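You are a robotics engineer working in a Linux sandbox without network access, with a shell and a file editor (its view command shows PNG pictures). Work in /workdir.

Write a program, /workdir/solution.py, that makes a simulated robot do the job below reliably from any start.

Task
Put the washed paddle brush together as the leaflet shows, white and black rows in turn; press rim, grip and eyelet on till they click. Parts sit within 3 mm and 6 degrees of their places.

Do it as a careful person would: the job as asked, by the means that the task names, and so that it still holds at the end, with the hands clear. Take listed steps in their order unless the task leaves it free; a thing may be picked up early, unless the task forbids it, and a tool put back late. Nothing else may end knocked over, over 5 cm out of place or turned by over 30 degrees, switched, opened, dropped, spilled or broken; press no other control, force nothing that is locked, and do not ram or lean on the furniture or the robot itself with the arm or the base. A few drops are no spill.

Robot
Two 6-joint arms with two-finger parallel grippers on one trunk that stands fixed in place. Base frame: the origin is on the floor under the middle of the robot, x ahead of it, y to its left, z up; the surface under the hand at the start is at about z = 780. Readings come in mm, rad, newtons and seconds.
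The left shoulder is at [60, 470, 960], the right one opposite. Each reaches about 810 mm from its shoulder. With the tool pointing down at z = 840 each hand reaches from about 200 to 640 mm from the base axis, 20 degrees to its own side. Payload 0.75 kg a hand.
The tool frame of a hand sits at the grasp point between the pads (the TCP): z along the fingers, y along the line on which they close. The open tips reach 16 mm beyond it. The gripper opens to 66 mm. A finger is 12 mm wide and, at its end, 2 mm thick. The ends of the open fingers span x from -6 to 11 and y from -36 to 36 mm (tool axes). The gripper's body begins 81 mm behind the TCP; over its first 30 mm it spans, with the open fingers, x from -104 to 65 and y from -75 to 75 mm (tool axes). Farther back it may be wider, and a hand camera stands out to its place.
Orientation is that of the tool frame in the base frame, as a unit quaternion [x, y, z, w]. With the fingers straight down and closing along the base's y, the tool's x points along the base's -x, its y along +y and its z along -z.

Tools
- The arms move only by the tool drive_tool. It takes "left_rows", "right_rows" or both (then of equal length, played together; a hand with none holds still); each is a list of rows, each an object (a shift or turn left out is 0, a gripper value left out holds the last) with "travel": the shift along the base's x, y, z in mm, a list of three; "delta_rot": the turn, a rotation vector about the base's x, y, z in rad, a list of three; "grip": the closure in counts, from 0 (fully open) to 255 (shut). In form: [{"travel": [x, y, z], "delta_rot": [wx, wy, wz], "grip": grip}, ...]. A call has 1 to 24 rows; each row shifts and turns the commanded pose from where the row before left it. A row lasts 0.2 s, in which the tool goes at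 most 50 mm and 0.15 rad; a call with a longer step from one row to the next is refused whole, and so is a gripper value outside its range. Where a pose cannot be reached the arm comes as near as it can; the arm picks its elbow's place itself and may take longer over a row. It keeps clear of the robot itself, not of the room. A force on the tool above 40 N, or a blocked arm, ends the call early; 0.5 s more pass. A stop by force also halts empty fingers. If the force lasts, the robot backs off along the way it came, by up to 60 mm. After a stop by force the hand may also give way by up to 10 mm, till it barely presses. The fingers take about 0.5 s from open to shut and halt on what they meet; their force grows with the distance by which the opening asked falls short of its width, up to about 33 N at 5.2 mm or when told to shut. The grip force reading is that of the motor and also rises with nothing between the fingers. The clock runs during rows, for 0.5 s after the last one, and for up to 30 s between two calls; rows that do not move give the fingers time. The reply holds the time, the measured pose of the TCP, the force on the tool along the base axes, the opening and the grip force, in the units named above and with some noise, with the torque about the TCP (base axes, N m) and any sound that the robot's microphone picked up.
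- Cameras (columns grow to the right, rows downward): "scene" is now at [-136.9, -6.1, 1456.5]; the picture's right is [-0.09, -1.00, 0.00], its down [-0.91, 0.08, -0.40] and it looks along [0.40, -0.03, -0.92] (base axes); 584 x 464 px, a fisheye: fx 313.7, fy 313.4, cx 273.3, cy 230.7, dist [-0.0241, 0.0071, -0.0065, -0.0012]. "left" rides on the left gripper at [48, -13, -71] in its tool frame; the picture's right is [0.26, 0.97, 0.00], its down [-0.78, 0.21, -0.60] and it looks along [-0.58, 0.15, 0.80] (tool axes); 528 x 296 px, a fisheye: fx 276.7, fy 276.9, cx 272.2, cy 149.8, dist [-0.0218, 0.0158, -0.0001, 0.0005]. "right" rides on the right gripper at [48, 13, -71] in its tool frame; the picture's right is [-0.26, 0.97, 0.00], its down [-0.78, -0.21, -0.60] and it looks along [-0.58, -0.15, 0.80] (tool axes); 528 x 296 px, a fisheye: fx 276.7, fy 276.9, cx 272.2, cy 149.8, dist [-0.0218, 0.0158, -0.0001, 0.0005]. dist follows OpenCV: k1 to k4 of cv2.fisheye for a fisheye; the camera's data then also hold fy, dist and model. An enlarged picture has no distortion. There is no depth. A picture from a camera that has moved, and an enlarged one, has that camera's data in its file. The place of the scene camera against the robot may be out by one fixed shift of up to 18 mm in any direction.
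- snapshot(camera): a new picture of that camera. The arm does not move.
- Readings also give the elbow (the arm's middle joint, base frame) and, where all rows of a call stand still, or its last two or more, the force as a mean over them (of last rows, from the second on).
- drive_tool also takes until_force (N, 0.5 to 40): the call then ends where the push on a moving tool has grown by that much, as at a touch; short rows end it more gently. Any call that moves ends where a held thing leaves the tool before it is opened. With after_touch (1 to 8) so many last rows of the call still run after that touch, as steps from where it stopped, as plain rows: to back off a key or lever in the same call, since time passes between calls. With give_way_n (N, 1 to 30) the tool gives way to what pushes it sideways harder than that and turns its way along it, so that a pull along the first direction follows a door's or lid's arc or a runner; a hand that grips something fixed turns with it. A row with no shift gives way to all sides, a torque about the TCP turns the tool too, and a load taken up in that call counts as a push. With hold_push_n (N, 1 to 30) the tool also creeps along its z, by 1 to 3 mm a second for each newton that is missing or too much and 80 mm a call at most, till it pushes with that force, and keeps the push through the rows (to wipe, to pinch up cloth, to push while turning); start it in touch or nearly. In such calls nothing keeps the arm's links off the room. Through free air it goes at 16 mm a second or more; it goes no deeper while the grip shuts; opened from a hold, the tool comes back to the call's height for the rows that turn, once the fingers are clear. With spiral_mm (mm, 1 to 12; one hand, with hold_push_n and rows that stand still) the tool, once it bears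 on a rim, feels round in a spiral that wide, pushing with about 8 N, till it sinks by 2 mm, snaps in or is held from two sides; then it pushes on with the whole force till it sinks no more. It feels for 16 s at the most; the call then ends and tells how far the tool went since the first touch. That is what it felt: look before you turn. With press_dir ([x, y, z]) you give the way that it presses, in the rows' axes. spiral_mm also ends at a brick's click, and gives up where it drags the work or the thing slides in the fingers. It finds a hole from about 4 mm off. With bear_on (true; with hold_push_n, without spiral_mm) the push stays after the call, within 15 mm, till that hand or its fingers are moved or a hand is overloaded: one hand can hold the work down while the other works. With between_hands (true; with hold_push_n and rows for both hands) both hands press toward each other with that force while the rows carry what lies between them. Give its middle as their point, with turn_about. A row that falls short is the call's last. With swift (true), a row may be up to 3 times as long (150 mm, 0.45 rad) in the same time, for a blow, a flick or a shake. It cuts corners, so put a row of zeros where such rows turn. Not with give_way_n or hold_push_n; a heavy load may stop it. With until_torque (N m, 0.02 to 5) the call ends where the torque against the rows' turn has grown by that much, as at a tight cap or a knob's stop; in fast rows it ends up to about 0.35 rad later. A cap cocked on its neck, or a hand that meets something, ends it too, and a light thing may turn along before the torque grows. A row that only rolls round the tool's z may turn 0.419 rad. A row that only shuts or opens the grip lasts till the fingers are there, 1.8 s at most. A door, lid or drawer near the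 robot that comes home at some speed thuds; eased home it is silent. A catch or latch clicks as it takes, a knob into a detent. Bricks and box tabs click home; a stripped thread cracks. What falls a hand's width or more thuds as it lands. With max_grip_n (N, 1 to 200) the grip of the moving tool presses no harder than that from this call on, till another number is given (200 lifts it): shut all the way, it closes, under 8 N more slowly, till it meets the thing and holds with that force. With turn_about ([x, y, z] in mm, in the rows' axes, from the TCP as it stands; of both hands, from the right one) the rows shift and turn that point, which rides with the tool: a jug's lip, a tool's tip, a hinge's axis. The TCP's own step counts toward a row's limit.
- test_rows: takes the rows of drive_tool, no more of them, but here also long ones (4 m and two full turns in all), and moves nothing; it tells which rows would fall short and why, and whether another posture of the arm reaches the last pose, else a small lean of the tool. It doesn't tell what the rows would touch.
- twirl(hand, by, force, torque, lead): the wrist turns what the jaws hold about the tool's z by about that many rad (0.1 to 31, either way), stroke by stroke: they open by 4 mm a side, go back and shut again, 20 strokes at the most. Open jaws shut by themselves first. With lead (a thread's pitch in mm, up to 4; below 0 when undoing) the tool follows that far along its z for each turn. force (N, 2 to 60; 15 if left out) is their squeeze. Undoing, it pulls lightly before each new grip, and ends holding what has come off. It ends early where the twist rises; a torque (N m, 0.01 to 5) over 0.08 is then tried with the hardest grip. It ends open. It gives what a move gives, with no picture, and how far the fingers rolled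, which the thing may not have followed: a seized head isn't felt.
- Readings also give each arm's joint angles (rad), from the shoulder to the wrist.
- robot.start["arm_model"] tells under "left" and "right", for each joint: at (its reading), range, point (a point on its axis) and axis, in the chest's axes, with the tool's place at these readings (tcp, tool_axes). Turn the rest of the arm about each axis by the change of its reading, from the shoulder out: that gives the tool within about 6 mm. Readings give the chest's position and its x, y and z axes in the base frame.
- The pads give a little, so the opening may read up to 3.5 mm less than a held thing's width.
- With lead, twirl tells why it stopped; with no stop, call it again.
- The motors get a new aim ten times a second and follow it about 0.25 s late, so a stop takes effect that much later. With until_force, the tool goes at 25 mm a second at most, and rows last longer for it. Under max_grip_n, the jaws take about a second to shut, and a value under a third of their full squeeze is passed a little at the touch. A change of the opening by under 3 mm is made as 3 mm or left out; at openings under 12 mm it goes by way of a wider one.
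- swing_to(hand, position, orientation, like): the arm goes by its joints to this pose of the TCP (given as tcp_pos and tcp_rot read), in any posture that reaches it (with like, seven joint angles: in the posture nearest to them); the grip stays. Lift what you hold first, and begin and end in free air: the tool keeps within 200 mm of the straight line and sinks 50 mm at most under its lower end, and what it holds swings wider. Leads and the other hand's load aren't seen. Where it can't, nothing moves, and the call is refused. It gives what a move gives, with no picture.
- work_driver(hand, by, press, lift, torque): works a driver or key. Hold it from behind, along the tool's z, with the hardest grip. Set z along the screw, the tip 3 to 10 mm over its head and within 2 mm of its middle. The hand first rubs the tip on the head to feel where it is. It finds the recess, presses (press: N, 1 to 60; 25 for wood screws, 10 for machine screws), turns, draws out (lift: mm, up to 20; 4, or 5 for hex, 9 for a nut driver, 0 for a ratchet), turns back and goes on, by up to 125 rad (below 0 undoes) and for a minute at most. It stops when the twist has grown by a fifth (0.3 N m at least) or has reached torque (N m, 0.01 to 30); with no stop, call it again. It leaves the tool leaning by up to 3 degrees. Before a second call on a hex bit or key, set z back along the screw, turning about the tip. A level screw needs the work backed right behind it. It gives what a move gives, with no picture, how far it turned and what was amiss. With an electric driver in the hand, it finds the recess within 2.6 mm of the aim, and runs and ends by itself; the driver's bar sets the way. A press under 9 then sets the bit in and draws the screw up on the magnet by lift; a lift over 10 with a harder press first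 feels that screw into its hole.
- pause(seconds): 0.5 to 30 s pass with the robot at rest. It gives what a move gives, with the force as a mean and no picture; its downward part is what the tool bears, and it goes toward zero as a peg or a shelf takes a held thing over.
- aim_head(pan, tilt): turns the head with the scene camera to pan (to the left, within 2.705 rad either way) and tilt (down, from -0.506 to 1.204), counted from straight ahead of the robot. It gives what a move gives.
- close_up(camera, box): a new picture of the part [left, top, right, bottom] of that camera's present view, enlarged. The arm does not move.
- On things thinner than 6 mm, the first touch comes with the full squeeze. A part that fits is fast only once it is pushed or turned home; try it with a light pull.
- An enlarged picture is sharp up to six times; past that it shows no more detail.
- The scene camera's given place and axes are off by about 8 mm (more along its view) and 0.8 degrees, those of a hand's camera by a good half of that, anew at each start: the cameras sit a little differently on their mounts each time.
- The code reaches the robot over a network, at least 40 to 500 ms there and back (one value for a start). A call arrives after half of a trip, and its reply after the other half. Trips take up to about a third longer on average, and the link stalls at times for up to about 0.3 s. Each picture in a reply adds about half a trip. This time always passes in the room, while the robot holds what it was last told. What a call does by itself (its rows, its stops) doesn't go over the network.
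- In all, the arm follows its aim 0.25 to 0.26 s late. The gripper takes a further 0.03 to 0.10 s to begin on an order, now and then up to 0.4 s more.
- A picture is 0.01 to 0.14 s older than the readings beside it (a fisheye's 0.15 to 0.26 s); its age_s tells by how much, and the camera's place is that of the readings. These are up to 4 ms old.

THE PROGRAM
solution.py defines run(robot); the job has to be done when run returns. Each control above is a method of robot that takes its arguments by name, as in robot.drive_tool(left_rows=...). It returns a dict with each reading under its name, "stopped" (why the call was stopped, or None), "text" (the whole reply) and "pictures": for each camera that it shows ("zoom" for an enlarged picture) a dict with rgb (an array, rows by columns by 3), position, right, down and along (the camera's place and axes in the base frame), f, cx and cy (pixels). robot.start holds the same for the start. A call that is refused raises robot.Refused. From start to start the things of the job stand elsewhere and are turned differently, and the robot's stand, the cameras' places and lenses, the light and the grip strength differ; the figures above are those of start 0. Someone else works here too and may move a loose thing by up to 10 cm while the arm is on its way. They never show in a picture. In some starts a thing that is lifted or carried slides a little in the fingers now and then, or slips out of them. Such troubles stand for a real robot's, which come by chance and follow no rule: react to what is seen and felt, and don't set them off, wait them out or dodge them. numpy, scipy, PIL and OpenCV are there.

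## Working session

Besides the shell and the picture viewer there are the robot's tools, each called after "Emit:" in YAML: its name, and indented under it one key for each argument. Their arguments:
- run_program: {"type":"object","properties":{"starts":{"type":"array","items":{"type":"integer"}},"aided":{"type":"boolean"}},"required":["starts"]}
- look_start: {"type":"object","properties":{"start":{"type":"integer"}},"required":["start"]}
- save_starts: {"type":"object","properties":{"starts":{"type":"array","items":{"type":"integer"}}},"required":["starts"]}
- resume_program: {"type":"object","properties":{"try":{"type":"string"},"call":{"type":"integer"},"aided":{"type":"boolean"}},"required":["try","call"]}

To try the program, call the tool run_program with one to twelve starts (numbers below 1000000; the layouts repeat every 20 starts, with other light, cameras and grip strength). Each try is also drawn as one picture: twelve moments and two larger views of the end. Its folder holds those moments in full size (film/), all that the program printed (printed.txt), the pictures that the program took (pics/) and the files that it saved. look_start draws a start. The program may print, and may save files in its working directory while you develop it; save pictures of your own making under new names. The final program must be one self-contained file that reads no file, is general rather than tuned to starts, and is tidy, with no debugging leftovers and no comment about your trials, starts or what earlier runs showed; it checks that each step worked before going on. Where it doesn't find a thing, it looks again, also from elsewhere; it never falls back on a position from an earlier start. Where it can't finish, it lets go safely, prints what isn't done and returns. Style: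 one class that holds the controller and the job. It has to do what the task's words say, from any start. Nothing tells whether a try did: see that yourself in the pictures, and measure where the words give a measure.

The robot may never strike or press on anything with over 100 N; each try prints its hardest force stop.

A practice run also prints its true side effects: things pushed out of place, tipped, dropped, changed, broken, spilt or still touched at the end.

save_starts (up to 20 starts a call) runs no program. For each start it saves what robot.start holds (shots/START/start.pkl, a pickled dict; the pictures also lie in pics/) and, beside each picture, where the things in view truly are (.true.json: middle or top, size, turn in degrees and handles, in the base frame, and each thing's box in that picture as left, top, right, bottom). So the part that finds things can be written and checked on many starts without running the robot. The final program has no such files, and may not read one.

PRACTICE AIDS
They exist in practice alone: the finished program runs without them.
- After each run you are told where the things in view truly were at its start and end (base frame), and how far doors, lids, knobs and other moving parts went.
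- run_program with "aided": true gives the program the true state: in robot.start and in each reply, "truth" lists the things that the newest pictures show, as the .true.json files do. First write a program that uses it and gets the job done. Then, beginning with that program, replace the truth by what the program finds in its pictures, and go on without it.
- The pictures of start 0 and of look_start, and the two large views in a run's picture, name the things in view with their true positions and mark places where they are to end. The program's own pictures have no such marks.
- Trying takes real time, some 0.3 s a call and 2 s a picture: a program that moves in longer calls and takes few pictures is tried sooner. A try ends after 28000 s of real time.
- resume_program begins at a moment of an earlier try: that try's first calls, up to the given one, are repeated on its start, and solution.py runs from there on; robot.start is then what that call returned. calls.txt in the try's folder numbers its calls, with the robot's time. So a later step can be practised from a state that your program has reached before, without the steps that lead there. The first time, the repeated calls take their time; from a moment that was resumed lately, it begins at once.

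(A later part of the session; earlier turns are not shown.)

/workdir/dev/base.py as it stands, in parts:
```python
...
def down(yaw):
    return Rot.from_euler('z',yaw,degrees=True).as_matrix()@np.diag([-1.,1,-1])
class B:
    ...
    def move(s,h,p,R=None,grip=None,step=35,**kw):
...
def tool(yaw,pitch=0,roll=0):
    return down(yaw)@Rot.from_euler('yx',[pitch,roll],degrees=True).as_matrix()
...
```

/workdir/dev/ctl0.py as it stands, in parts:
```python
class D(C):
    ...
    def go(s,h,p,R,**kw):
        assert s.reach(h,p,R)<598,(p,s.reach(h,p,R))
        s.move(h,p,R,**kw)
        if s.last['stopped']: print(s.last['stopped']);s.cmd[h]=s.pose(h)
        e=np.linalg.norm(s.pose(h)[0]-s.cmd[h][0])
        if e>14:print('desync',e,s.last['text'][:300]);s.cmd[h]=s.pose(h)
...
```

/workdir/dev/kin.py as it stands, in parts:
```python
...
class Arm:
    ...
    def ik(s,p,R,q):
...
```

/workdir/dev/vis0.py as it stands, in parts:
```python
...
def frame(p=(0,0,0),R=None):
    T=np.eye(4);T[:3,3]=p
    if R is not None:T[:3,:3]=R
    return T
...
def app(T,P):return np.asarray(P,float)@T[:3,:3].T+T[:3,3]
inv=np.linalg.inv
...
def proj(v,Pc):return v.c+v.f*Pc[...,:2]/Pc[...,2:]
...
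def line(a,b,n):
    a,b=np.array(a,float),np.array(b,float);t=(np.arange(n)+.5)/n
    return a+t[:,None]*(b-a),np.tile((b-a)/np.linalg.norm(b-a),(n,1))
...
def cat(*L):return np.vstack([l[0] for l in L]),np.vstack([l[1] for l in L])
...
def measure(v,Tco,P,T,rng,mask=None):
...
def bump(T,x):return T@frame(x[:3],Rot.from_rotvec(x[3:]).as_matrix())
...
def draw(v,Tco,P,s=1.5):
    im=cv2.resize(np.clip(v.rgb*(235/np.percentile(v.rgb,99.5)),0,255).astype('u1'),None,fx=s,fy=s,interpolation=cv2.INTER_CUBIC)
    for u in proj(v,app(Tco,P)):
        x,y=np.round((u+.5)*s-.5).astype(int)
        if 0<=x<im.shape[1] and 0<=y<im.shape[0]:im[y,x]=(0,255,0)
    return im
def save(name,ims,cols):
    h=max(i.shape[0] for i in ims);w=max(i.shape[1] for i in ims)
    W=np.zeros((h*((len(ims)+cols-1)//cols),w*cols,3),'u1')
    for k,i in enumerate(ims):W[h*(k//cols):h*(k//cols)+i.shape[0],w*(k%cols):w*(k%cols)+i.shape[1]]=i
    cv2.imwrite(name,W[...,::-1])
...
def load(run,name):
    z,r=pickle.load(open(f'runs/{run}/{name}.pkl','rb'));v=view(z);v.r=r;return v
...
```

View /workdir/v/a.png

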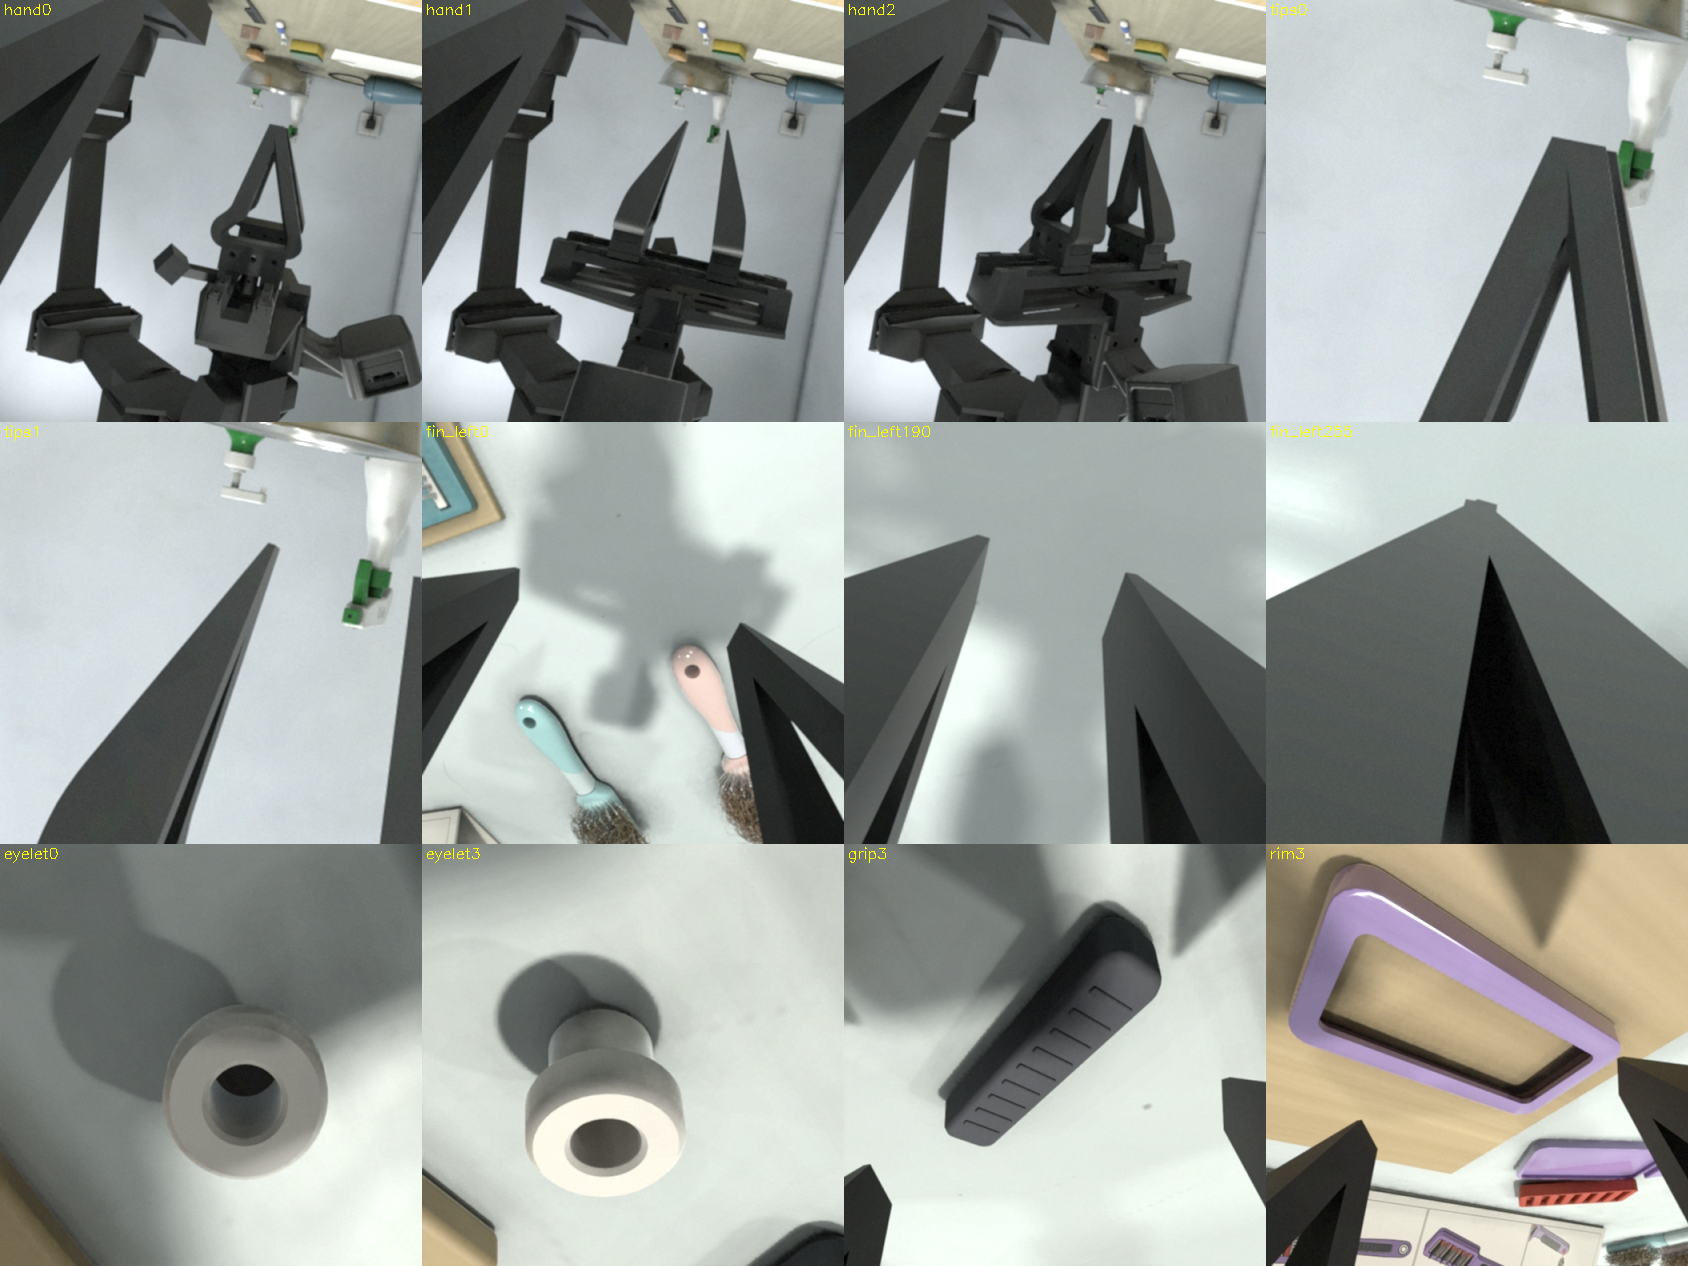

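```bash
cd /workdir; cat > dev/m_fin.py <<'E'
from vis0 import *
def model(p,gap):
    L=[]
    for s in(1,-1):
        def pt(sx,outer,h):
            return [ (6+p['fp']*h) if sx>0 else (-p['w']+6-p['fn']*h), s*(gap/2+p['y0']+(p['t']+p['so']*h if outer else p['si']*h)),16-h]
        L+=[line(pt(1,1,1),pt(1,1,30),20),line(pt(1,0,1),pt(1,0,30),12),line(pt(-1,0,1),pt(-1,0,30),20),line(pt(1,0,0),pt(1,1,0),3),line(pt(1,0,0),pt(-1,0,0),10)]
    return cat(*L)
par=dict(fp=.33,fn=.03,w=12,y0=0,t=1.8,so=.35,si=.08)
groups=[]
for run in('007_start3','007_start16'):
    for h in('left','right'):
        G=[]
        for g in(0,100,190):
            v=load(run,f'fin_{h}{g}');v.gap=v.r[h+'_finger_gap'];G.append(v)
        T0=inv(v.T)@frame(v.r[h+'_tcp_pos'],Rot.from_quat(v.r[h+'_tcp_rot']).as_matrix())
        groups.append([G,T0,T0.copy()])
# coarse start from the tips' corners
for G,T0,T in groups:
    best=None
    v=G[0];g=cv2.GaussianBlur(v.rgb.astype('f4'),(0,0),3).mean(2);gx,gy=cv2.Sobel(g,-1,1,0),cv2.Sobel(g,-1,0,1)
    P,Tn=model(par,66)
    D=np.stack(np.meshgrid(*[np.arange(-9,9.1,.75)]*3),-1).reshape(-1,3)
    Pc=app(T0,P);u=proj(v,Pc[None]+D[:,None]).round().astype(int).clip(0,527)
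    t=proj(v,app(T0,P+Tn))-proj(v,Pc);t/=np.linalg.norm(t,axis=1)[:,None]
    sc=np.sqrt(np.abs(gx[u[...,1],u[...,0]]*t[:,1]-gy[u[...,1],u[...,0]]*t[:,0])).sum(1)
    T[:3,3]+=D[sc.argmax()]
free=list(par)
for rng in(14,10,7,5,3,2):
    obs=[[measure(v,T,*model(par,v.gap),rng) for v in G] for G,T0,T in groups]
    p0=np.array([par[k] for k in free],float)
    def res(x):
        q=dict(zip(free,p0+x[:7]));r=[]
        for k,(G,T0,T) in enumerate(groups):
            Tk=bump(T,x[7+6*k:][:6]);r.append(Rot.from_matrix(Tk[:3,:3]@T0[:3,:3].T).as_rotvec()/.008*.7)
            for v,(u,n,w) in zip(G,obs[k]):
                r.append(((proj(v,app(Tk,model(q,v.gap)[0]))-u)*n).sum(1)*np.sqrt(w))
        return np.concatenate(r)
    s=least_squares(res,np.zeros(7+24),loss='cauchy',f_scale=max(.4,rng/5),x_scale='jac',max_nfev=20)
    par=dict(zip(free,p0+s.x[:7]))
    for k,g in enumerate(groups):g[2]=bump(g[2],s.x[7+6*k:][:6])
print(np.median(np.abs(s.fun)),{k:round(v,3) for k,v in par.items()})
for G,T0,T in groups:print([v.gap for v in G],inv(T)[:3,3].round(2),np.degrees(Rot.from_matrix(T[:3,:3]@T0[:3,:3].T).as_rotvec()).round(2))
save('v/a.png',[draw(v,T,model(par,v.gap)[0],1) for G,T0,T in groups[1:3] for v in G],3)
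E
sed -i 's/im\[y,x\]=(0,255,0)/im[y:y+2,x:x+2]=(0,255,0)/' dev/vis0.py; rm v/a.png; python3 dev/m_fin.py
cat dev/base.py dev/kin.py dev/ctl0.py > solution.py; cat >> solution.py <<'E'
def run(robot):
    b=D(robot);log=[]
    def rec(tag,h):
        log.append((tag,h,b.cmd[h],{k:v for k,v in b.last.items() if k not in('pictures','arm_model','truth')}))
    def swing(h,p,R):
        b.last=robot.swing_to(hand=h,position=[float(x) for x in p],orientation=Rot.from_matrix(R).as_quat().tolist());b.cmd[h]=(np.array(p,float),R)
    b.go('left',[280,450,1000],down(0));b.go('right',[280,-450,1000],down(0))
    for h in('left','right'):
        u=np.array([0.66,-0.75 if h=='left' else 0.75,0]);v=np.array([-u[1],u[0],0]);z=np.array([0,0,1.])
        for rad in((400,560) if h=='left' else (490,)):
            P=b.SH[h]+rad*u;P[2]=850;R=tool(0)
            swing(h,P,R);rec(f'{rad}swing',h)
            b.last=robot.pause(seconds=2);rec('wait',h)
            for d in[4*z]*10+[-4*z]*11+[3*u]*5+[-3*u]*6+[2.2*v]*4+[-2.2*v]*5:
                b.move(h,b.cmd[h][0]+d);rec('ramp',h)
            for d in[.5*v]*7+[.5*u]*0+[-.5*v]*9:
                swing(h,b.cmd[h][0]+d,R);rec('sw',h)
        b.go(h,[280,450 if h=='left' else -450,1000],down(0))
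    pickle.dump(log,open('log.pkl','wb'))
E
cat > dev/an4.py <<'E'
import sys,pickle,numpy as np
sys.path.insert(0,'dev')
from kin import *
n=sys.argv[1]
st=pickle.load(open(f'shots/{n}/start.pkl','rb'));log=pickle.load(open(f'runs/008_start{n}/log.pkl','rb'))
qp=None
for tag,h,(p,R),r in log[int(sys.argv[2]):int(sys.argv[3])]:
    a=Arm(st,h)
    qm=np.array(r[h+'_joint angles'])[[0,1,3,4,5,6]]
    qc=a.ik(p,R,qm);m=np.array(r[h+'_tcp_pos'])
    u=np.array([0.66,-0.75 if h=='left' else 0.75,0]);B=np.array([u,[-u[1],u[0],0],[0,0,1]])
    if qp is None: qp=qm;cp=p;mp=m;t=0
    f=lambda x,k='%.1f':' '.join(k%v for v in x+0.)
    print(tag,'%.1f'%(r['time_s']-t),f((B@(p-cp)).round(1),'%g'),'|',f(B@(m-mp)),'|',f(B@(m-p)),'|',f((qc-qm)*1e3,'%.0f'))
    qp=qm;cp=p;mp=m;t=r['time_s']
E
```

```text
0.16163629290438222 {'fp': np.float64(0.178), 'fn': np.float64(0.37), 'w': np.float64(9.913), 'y0': np.float64(-0.14), 't': np.float64(1.7), 'so': np.float64(0.449), 'si': np.float64(0.098)}
[66.0, 39.9, 17.2] [ 43.09 -10.76 -71.7 ] [-0.77 -0.34 -0.3 ]
[66.0, 39.9, 17.2] [ 41.79   8.73 -75.36] [-0.73  0.23 -0.24]
[66.0, 40.0, 17.0] [ 45.47 -10.67 -66.85] [-0.74 -0.67  0.05]
[66.0, 40.0, 17.0] [ 45.51  11.38 -67.39] [-1.14  0.1   0.04]
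```

View /workdir/v/a.png

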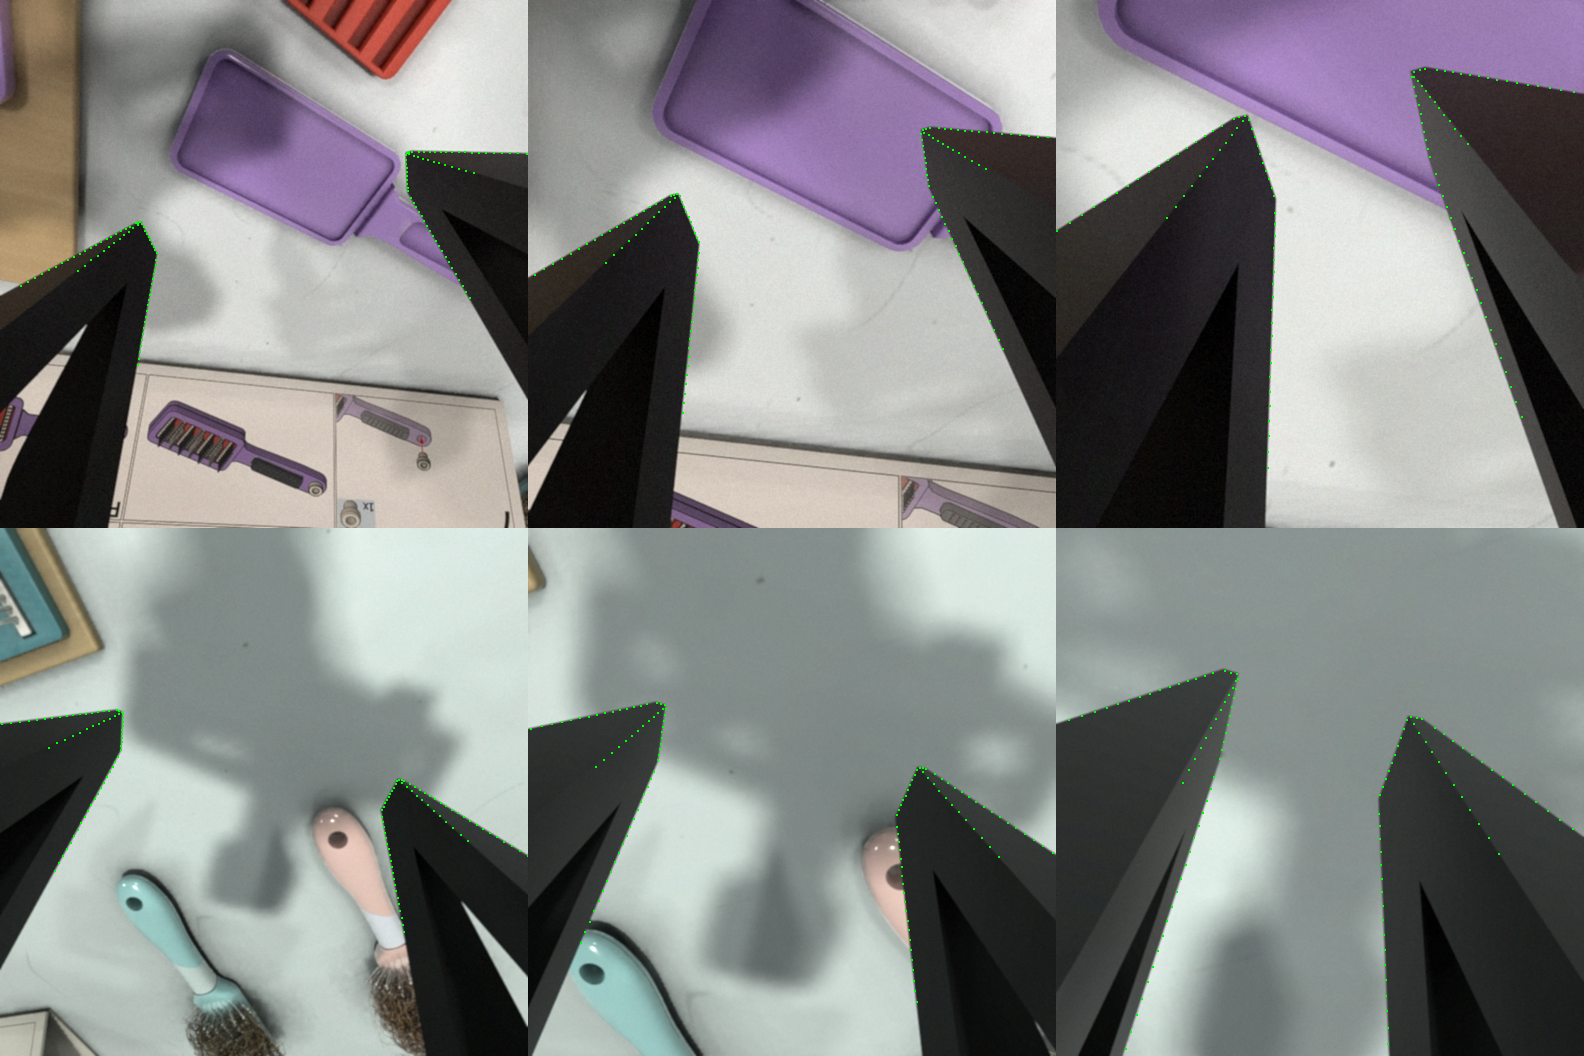

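Emit:
run_program:
  starts: [3]

```text
start 3: the program ran to its end; ended at 166 s after 181 calls; force stops 0; side effects: none; picture: runs/008_start3/film.png
truly, at the start (base frame, mm): paddle brush body middle [405.0, 46.0, 785.0], turned -103.0 degrees; pin row middle [335.0, 377.0, 803.0], turned -91.0 degrees; bristle row middle [332.0, 269.0, 802.0], turned -91.0 degrees; pin row middle [334.0, 350.0, 803.0], turned -91.0 degrees; bristle row middle [331.0, 242.0, 802.0], turned -91.0 degrees; pin row middle [333.0, 323.0, 803.0], turned -91.0 degrees; bristle row middle [331.0, 215.0, 802.0], turned -91.0 degrees; pin row middle [333.0, 296.0, 803.0], turned -91.0 degrees; slotted cushion middle [307.0, -20.0, 785.0], turned 73.0 degrees; brush rim middle [368.0, -185.0, 793.0], turned -90.0 degrees; handle grip middle [228.0, -252.0, 786.0], turned -34.0 degrees; hanging eyelet middle [283.0, -113.0, 796.0], turned -145.0 degrees; drying rack middle [333.0, 296.0, 788.0], turned -91.0 degrees; hairbrush middle [574.0, 340.0, 796.0], turned 1.0 degrees; hair clump middle [646.0, 342.0, 814.0]; hairbrush middle [563.0, 486.0, 796.0], turned 9.0 degrees
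truly, at the end (base frame, mm): paddle brush body middle [405.0, 46.0, 785.0], turned -103.0 degrees; pin row middle [335.0, 377.0, 803.0], turned -91.0 degrees; bristle row middle [332.0, 269.0, 802.0], turned -91.0 degrees; pin row middle [334.0, 350.0, 803.0], turned -91.0 degrees; bristle row middle [331.0, 242.0, 802.0], turned -91.0 degrees; pin row middle [333.0, 323.0, 803.0], turned -91.0 degrees; bristle row middle [331.0, 215.0, 802.0], turned -91.0 degrees; pin row middle [333.0, 296.0, 803.0], turned -91.0 degrees; slotted cushion middle [307.0, -20.0, 785.0], turned 73.0 degrees; brush rim middle [368.0, -185.0, 793.0], turned -90.0 degrees; handle grip middle [228.0, -252.0, 786.0], turned -34.0 degrees; hanging eyelet middle [283.0, -113.0, 796.0], turned -145.0 degrees; drying rack middle [333.0, 296.0, 788.0], turned -91.0 degrees; tail comb middle [245.0, -570.0, 759.0], turned -82.0 degrees; brush parts board middle [380.0, -185.0, 787.0], turned -90.0 degrees; hairbrush middle [563.0, 486.0, 796.0], turned 9.0 degrees
```

```bash
cd /workdir; python3 dev/an4.py 3 0 118
```

```text
400swing 6.3 0 0 0 | 0.0 0.0 0.0 | -6.2 -0.3 -4.7 | -1 -4 -13 1 -7 -2
wait 2.6 0 0 0 | 0.8 0.1 0.3 | -5.4 -0.2 -4.4 | -1 -6 -9 1 -5 -2
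ramp 0.9 0 0 4 | 0.1 0.3 0.3 | -5.2 0.1 -8.1 | -1 -13 -12 1 2 -5
ramp 0.8 0 0 4 | -1.1 0.0 1.4 | -6.3 0.1 -10.7 | -1 -19 -10 1 1 -5
ramp 0.8 0 0 4 | -0.4 -0.6 1.4 | -6.7 -0.5 -13.3 | -1 -26 -10 1 0 -7
ramp 0.8 0 0 4 | 0.1 0.2 2.8 | -6.6 -0.3 -14.5 | -1 -32 -7 1 -2 -7
ramp 0.8 0 0 4 | -0.3 -0.0 2.8 | -6.9 -0.3 -15.7 | -1 -33 -10 1 1 -7
ramp 0.9 0 0 4 | 0.2 -0.2 4.0 | -6.7 -0.5 -15.7 | -1 -33 -10 1 0 -7
ramp 0.8 0 0 4 | -0.5 0.3 4.1 | -7.2 -0.2 -15.6 | -1 -32 -13 1 2 -7
ramp 0.8 0 0 4 | 1.0 -0.2 4.2 | -6.2 -0.4 -15.4 | -1 -32 -11 1 2 -7
ramp 0.8 0 0 4 | -0.5 0.0 3.9 | -6.7 -0.4 -15.5 | -1 -31 -12 3 1 -7
ramp 0.9 0 0 4 | -0.1 0.1 2.9 | -6.8 -0.3 -16.6 | -1 -31 -14 3 5 -7
ramp 0.8 0 0 -4 | 1.1 -0.1 0.3 | -5.7 -0.4 -12.3 | -1 -25 -9 3 -4 -7
ramp 0.8 0 0 -4 | 2.1 0.1 0.0 | -3.6 -0.3 -8.3 | -1 -19 -3 3 -5 -7
ramp 0.8 0 0 -4 | 1.6 -0.1 -0.1 | -2.0 -0.4 -4.4 | -1 -12 2 3 -9 -7
ramp 0.8 0 0 -4 | 1.5 0.0 -1.3 | -0.5 -0.4 -1.7 | -1 -5 4 3 -7 -7
ramp 0.9 0 0 -4 | 0.7 -0.1 -3.2 | 0.2 -0.5 -0.9 | -1 -5 5 3 -7 -7
ramp 0.8 0 0 -4 | -0.7 0.2 -3.4 | -0.5 -0.2 -0.3 | -1 -4 5 3 -9 -7
ramp 0.8 0 0 -4 | 0.2 -0.2 -4.6 | -0.3 -0.4 -0.9 | -1 -5 4 3 -7 -7
ramp 0.9 0 0 -4 | 0.1 0.0 -3.8 | -0.1 -0.4 -0.7 | -1 -5 5 3 -7 -7
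ramp 0.8 0 0 -4 | -0.1 0.1 -3.6 | -0.3 -0.3 -0.3 | -1 -4 6 3 -9 -7
ramp 0.8 0 0 -4 | -0.5 -0.1 -4.0 | -0.8 -0.4 -0.3 | -1 -3 3 3 -9 -7
ramp 0.8 0 0 -4 | 0.3 0.1 -4.0 | -0.4 -0.3 -0.3 | -1 -3 5 3 -7 -7
ramp 0.8 3 0 0 | -0.7 -0.0 -3.2 | -4.1 -0.4 -3.5 | -1 -4 -9 3 -2 -7
ramp 0.9 3 0 0 | 1.5 0.0 -1.9 | -5.6 -0.3 -5.4 | -1 -5 -13 3 1 -5
ramp 0.8 3 0 0 | 3.6 -0.2 0.0 | -5.1 -0.5 -5.4 | -1 -6 -14 3 2 -5
ramp 0.8 3 0 0 | 1.9 0.2 -0.1 | -6.2 -0.3 -5.5 | -1 -3 -17 3 3 -5
ramp 0.8 3 0 0 | 3.4 0.2 -0.3 | -5.8 -0.1 -5.8 | -1 -5 -16 3 3 -5
ramp 0.9 -3 0 0 | 0.1 -0.1 0.0 | -2.7 -0.2 -5.8 | -1 -13 -2 3 -2 -5
ramp 0.8 -3 0 0 | -3.0 -0.1 -2.2 | -2.7 -0.3 -8.0 | -1 -21 4 3 -5 -5
ramp 0.8 -3 0 0 | -3.6 -0.2 -3.0 | -3.3 -0.5 -11.0 | -1 -29 3 3 -4 -5
ramp 0.8 -3 0 0 | -3.2 0.2 -1.1 | -3.5 -0.3 -12.1 | -1 -32 3 3 -4 -5
ramp 0.9 -3 0 0 | -3.0 -0.0 0.9 | -3.5 -0.4 -11.2 | -1 -30 3 3 -6 -5
ramp 0.8 -3 0 0 | -3.1 0.2 0.5 | -3.7 -0.1 -10.7 | -1 -29 4 3 -7 -7
ramp 0.8 0 2.2 0 | -0.3 0.4 -0.3 | -4.0 -1.9 -11.0 | -6 -29 2 3 -5 -10
ramp 0.8 0 2.2 0 | -0.0 2.5 0.0 | -4.0 -1.6 -11.0 | -5 -27 1 3 -4 -9
ramp 0.9 0 2.2 0 | -0.3 2.5 0.5 | -4.3 -1.2 -10.5 | -4 -27 0 3 -4 -9
ramp 0.8 0 2.2 0 | -0.3 1.8 -0.1 | -4.5 -1.6 -10.6 | -4 -27 0 3 -4 -10
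ramp 0.8 0 -2.2 0 | 0.3 0.0 0.0 | -4.3 0.6 -10.6 | 1 -27 -2 3 -2 -5
ramp 0.8 0 -2.2 0 | -0.1 -1.4 -0.2 | -4.4 1.4 -10.8 | 4 -25 -1 3 -2 -3
ramp 0.8 0 -2.2 0 | 0.3 -1.8 0.4 | -4.1 1.8 -10.4 | 4 -25 -1 3 -2 -1
ramp 0.9 0 -2.2 0 | 0.0 -2.3 -0.2 | -4.1 1.7 -10.6 | 4 -25 -1 3 -2 -0
ramp 0.8 0 -2.2 0 | -0.2 -2.9 0.1 | -4.3 1.0 -10.5 | 2 -25 -1 3 -2 -4
sw 0.8 0 0.5 0 | 0.0 -0.1 0.1 | -4.3 0.4 -10.4 | 0 -25 -1 3 -2 -5
sw 0.9 0 0.5 0 | 0.0 0.0 0.0 | -4.3 -0.1 -10.4 | -1 -25 -1 3 -2 -6
sw 0.8 0 0.5 0 | 0.0 0.0 0.1 | -4.3 -0.6 -10.3 | -2 -25 -1 3 -2 -7
sw 0.8 0 0.5 0 | -0.1 0.1 0.0 | -4.4 -1.0 -10.3 | -3 -24 -3 3 -2 -9
sw 0.8 0 0.5 0 | -0.0 0.3 0.1 | -4.4 -1.3 -10.2 | -4 -24 -3 3 -2 -10
sw 0.8 0 0.5 0 | -0.0 0.3 0.1 | -4.4 -1.5 -10.1 | -5 -24 -3 3 -2 -9
sw 0.9 0 0.5 0 | -0.1 0.2 0.2 | -4.5 -1.8 -9.9 | -6 -24 -3 3 -2 -10
sw 0.8 0 -0.5 0 | -0.1 0.2 0.1 | -4.6 -1.1 -9.8 | -3 -24 -3 3 -2 -7
sw 0.8 0 -0.5 0 | 0.0 0.0 0.0 | -4.6 -0.6 -9.8 | -2 -24 -3 3 -2 -6
sw 0.8 0 -0.5 0 | 0.0 0.0 0.1 | -4.6 -0.1 -9.7 | -0 -24 -3 3 -2 -5
sw 0.9 0 -0.5 0 | 0.0 0.0 0.1 | -4.6 0.4 -9.6 | 1 -22 -3 3 -2 -3
sw 0.8 0 -0.5 0 | 0.0 0.0 0.0 | -4.6 0.9 -9.6 | 2 -22 -3 3 -2 -2
sw 0.8 0 -0.5 0 | -0.0 -0.5 0.1 | -4.6 0.9 -9.5 | 1 -22 -3 3 -2 -3
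sw 0.8 0 -0.5 0 | 0.0 0.0 0.1 | -4.6 1.4 -9.4 | 3 -22 -3 3 -2 -2
sw 0.9 0 -0.5 0 | 0.3 -0.5 0.0 | -4.3 1.4 -9.4 | 3 -22 -3 3 -2 -2
sw 0.8 0 -0.5 0 | -0.0 -0.5 0.1 | -4.3 1.4 -9.3 | 2 -22 -3 3 -2 -3
560swing 1.9 162.7 3.2 4 | 162.4 0.0 4.9 | -4.6 -1.8 -8.4 | -4 -8 -15 3 0 -9
wait 2.6 0 0 0 | 0.3 0.1 0.1 | -4.3 -1.7 -8.3 | -4 -8 -13 3 -2 -7
ramp 0.8 0 0 4 | -0.5 -0.1 1.9 | -4.8 -1.8 -10.4 | -4 -12 -12 3 0 -7
ramp 0.8 0 0 4 | 0.9 0.6 2.5 | -3.9 -1.2 -11.9 | -3 -16 -9 3 1 -7
ramp 0.8 0 0 4 | -0.8 -0.1 2.5 | -4.7 -1.3 -13.4 | -3 -20 -9 3 -2 -7
ramp 0.9 0 0 4 | -0.1 0.1 1.8 | -4.9 -1.2 -15.6 | -3 -23 -9 3 -1 -7
ramp 0.8 0 0 4 | -0.4 0.3 1.8 | -5.3 -0.9 -17.8 | -3 -26 -11 3 2 -7
ramp 0.8 0 0 4 | -0.0 -0.4 2.9 | -5.4 -1.3 -18.9 | -3 -29 -10 3 -1 -7
ramp 0.8 0 0 4 | -0.4 0.1 2.3 | -5.8 -1.1 -20.6 | -3 -30 -13 3 0 -7
ramp 0.9 0 0 4 | 0.8 0.4 4.1 | -5.0 -0.7 -20.5 | -3 -33 -7 3 -3 -5
ramp 0.8 0 0 4 | -1.3 -0.0 0.6 | -6.4 -0.8 -23.9 | -3 -35 -16 3 2 -5
ramp 0.8 0 0 4 | 0.8 0.1 5.2 | -5.5 -0.7 -22.7 | -3 -36 -9 3 -3 -5
ramp 0.8 0 0 -4 | 1.3 -0.1 0.3 | -4.3 -0.8 -18.4 | -3 -33 1 3 -9 -5
ramp 0.9 0 0 -4 | 1.8 0.2 0.0 | -2.5 -0.6 -14.4 | -3 -31 10 3 -11 -5
ramp 0.8 0 0 -4 | -0.1 -0.1 -3.6 | -2.6 -0.7 -14.0 | -3 -28 6 3 -9 -5
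ramp 0.8 0 0 -4 | 0.8 -0.0 -2.1 | -1.9 -0.8 -12.1 | -3 -25 9 3 -9 -5
ramp 0.8 0 0 -4 | -0.2 0.1 -2.2 | -2.1 -0.7 -10.3 | -3 -22 8 3 -9 -5
ramp 0.9 0 0 -4 | -0.1 -0.1 -4.0 | -2.1 -0.8 -10.3 | -3 -21 5 3 -4 -5
ramp 0.8 0 0 -4 | 0.0 0.0 -2.6 | -2.1 -0.8 -8.9 | -3 -18 3 3 -5 -5
ramp 0.8 0 0 -4 | 0.1 -0.1 -2.3 | -2.1 -0.8 -7.2 | -3 -14 3 3 -6 -5
ramp 0.8 0 0 -4 | 1.3 0.2 -0.9 | -0.7 -0.7 -4.1 | -3 -10 5 3 -7 -5
ramp 0.9 0 0 -4 | -0.2 0.2 -3.7 | -1.0 -0.5 -3.8 | -3 -9 6 3 -7 -5
ramp 0.8 0 0 -4 | -0.5 -0.1 -4.9 | -1.4 -0.6 -4.7 | -3 -9 2 3 -5 -5
ramp 0.8 3 0 0 | -0.4 -0.2 -4.7 | -4.9 -0.8 -9.4 | -3 -8 -18 3 4 -5
ramp 0.9 3 0 0 | 3.4 0.2 0.4 | -4.5 -0.5 -9.0 | -3 -7 -17 3 4 -5
ramp 0.8 3 0 0 | 3.1 -0.1 -0.2 | -4.3 -0.6 -9.2 | -3 -8 -14 3 1 -5
ramp 0.9 3 0 0 | 2.9 0.1 0.4 | -4.4 -0.5 -8.8 | -3 -8 -14 3 2 -5
ramp 0.8 3 0 0 | 3.2 -0.0 -0.1 | -4.2 -0.5 -8.9 | -3 -8 -13 3 -0 -5
ramp 0.8 -3 0 0 | -2.2 -0.2 -5.7 | -3.4 -0.7 -14.6 | -3 -29 5 3 -7 -5
ramp 0.8 -3 0 0 | -4.8 0.3 -8.8 | -5.2 -0.4 -23.4 | -3 -45 7 3 -8 -5
ramp 0.9 -3 0 0 | -2.5 -0.0 0.7 | -4.8 -0.4 -22.7 | -3 -47 15 3 -12 -5
ramp 0.8 -3 0 0 | -2.6 0.2 0.0 | -4.4 -0.2 -22.7 | -3 -46 14 3 -10 -5
ramp 0.8 -3 0 0 | -3.4 -0.2 -0.1 | -4.8 -0.4 -22.8 | -3 -47 10 3 -10 -5
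ramp 0.8 -3 0 0 | -3.0 -0.1 0.5 | -4.8 -0.6 -22.3 | -1 -44 10 3 -9 -5
ramp 0.9 0 2.2 0 | -0.5 0.3 -0.5 | -5.3 -2.4 -22.8 | -5 -42 4 3 -5 -9
ramp 0.8 0 2.2 0 | 0.1 2.6 0.2 | -5.2 -2.1 -22.6 | -5 -42 3 3 -4 -8
ramp 0.9 0 2.2 0 | -0.2 2.7 0.3 | -5.5 -1.5 -22.3 | -4 -42 3 3 -4 -7
ramp 0.8 0 2.2 0 | -0.1 1.7 0.1 | -5.6 -2.0 -22.2 | -5 -42 2 3 -4 -8
ramp 0.8 0 -2.2 0 | 0.0 0.0 0.2 | -5.6 0.2 -22.0 | -1 -40 3 3 -4 -4
ramp 0.8 0 -2.2 0 | -0.9 -1.2 -0.5 | -6.5 1.2 -22.5 | 1 -39 -3 3 -3 -3
ramp 0.9 0 -2.2 0 | 0.2 -2.4 0.3 | -6.3 1.0 -22.2 | 0 -39 -3 3 -4 -2
ramp 0.8 0 -2.2 0 | -0.0 -2.1 0.0 | -6.3 1.0 -22.2 | 1 -39 -3 3 -4 -2
ramp 0.8 0 -2.2 0 | 0.1 -2.1 0.2 | -6.2 1.1 -22.0 | 1 -39 -3 3 -4 -3
sw 0.8 0 0.5 0 | 0.1 -0.1 0.2 | -6.1 0.5 -21.8 | 0 -37 -3 3 -4 -4
sw 0.9 0 0.5 0 | 0.1 0.1 0.3 | -6.1 0.1 -21.5 | -1 -37 -3 3 -4 -5
sw 0.8 0 0.5 0 | 0.2 -0.2 0.3 | -5.8 -0.6 -21.2 | -2 -37 -3 3 -4 -6
sw 0.8 0 0.5 0 | -0.1 -0.1 0.2 | -5.9 -1.1 -21.0 | -2 -37 -3 3 -4 -6
sw 0.9 0 0.5 0 | 0.1 0.1 0.1 | -5.8 -1.6 -20.9 | -3 -35 -3 3 -4 -7
sw 0.8 0 0.5 0 | 0.1 0.2 0.2 | -5.8 -1.9 -20.7 | -4 -35 -3 3 -4 -6
sw 0.8 0 0.5 0 | 0.1 0.3 0.5 | -5.7 -2.1 -20.2 | -5 -35 -3 3 -4 -7
sw 0.8 0 -0.5 0 | 0.0 0.0 0.2 | -5.7 -1.6 -20.0 | -4 -35 -3 3 -4 -6
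sw 0.9 0 -0.5 0 | 0.1 0.0 0.2 | -5.5 -1.1 -19.8 | -3 -35 -3 3 -4 -5
sw 0.8 0 -0.5 0 | -0.2 0.1 -0.1 | -5.7 -0.4 -19.9 | -2 -35 -3 3 -4 -4
sw 0.8 0 -0.5 0 | 0.1 -0.1 0.2 | -5.6 0.0 -19.7 | -2 -33 -3 3 -4 -4
sw 0.8 0 -0.5 0 | 0.0 0.0 0.2 | -5.6 0.5 -19.5 | -1 -33 -3 3 -4 -3
sw 0.8 0 -0.5 0 | 0.0 0.0 0.1 | -5.6 1.0 -19.4 | 0 -33 -3 3 -4 -2
sw 0.9 0 -0.5 0 | 0.1 -0.2 0.1 | -5.5 1.3 -19.3 | 1 -33 -3 3 -4 -1
sw 0.8 0 -0.5 0 | 0.0 -0.1 0.1 | -5.5 1.7 -19.2 | 2 -33 -3 3 -4 -2
sw 0.8 0 -0.5 0 | -0.1 -0.2 0.1 | -5.6 1.9 -19.1 | 3 -32 -3 3 -4 -1
```

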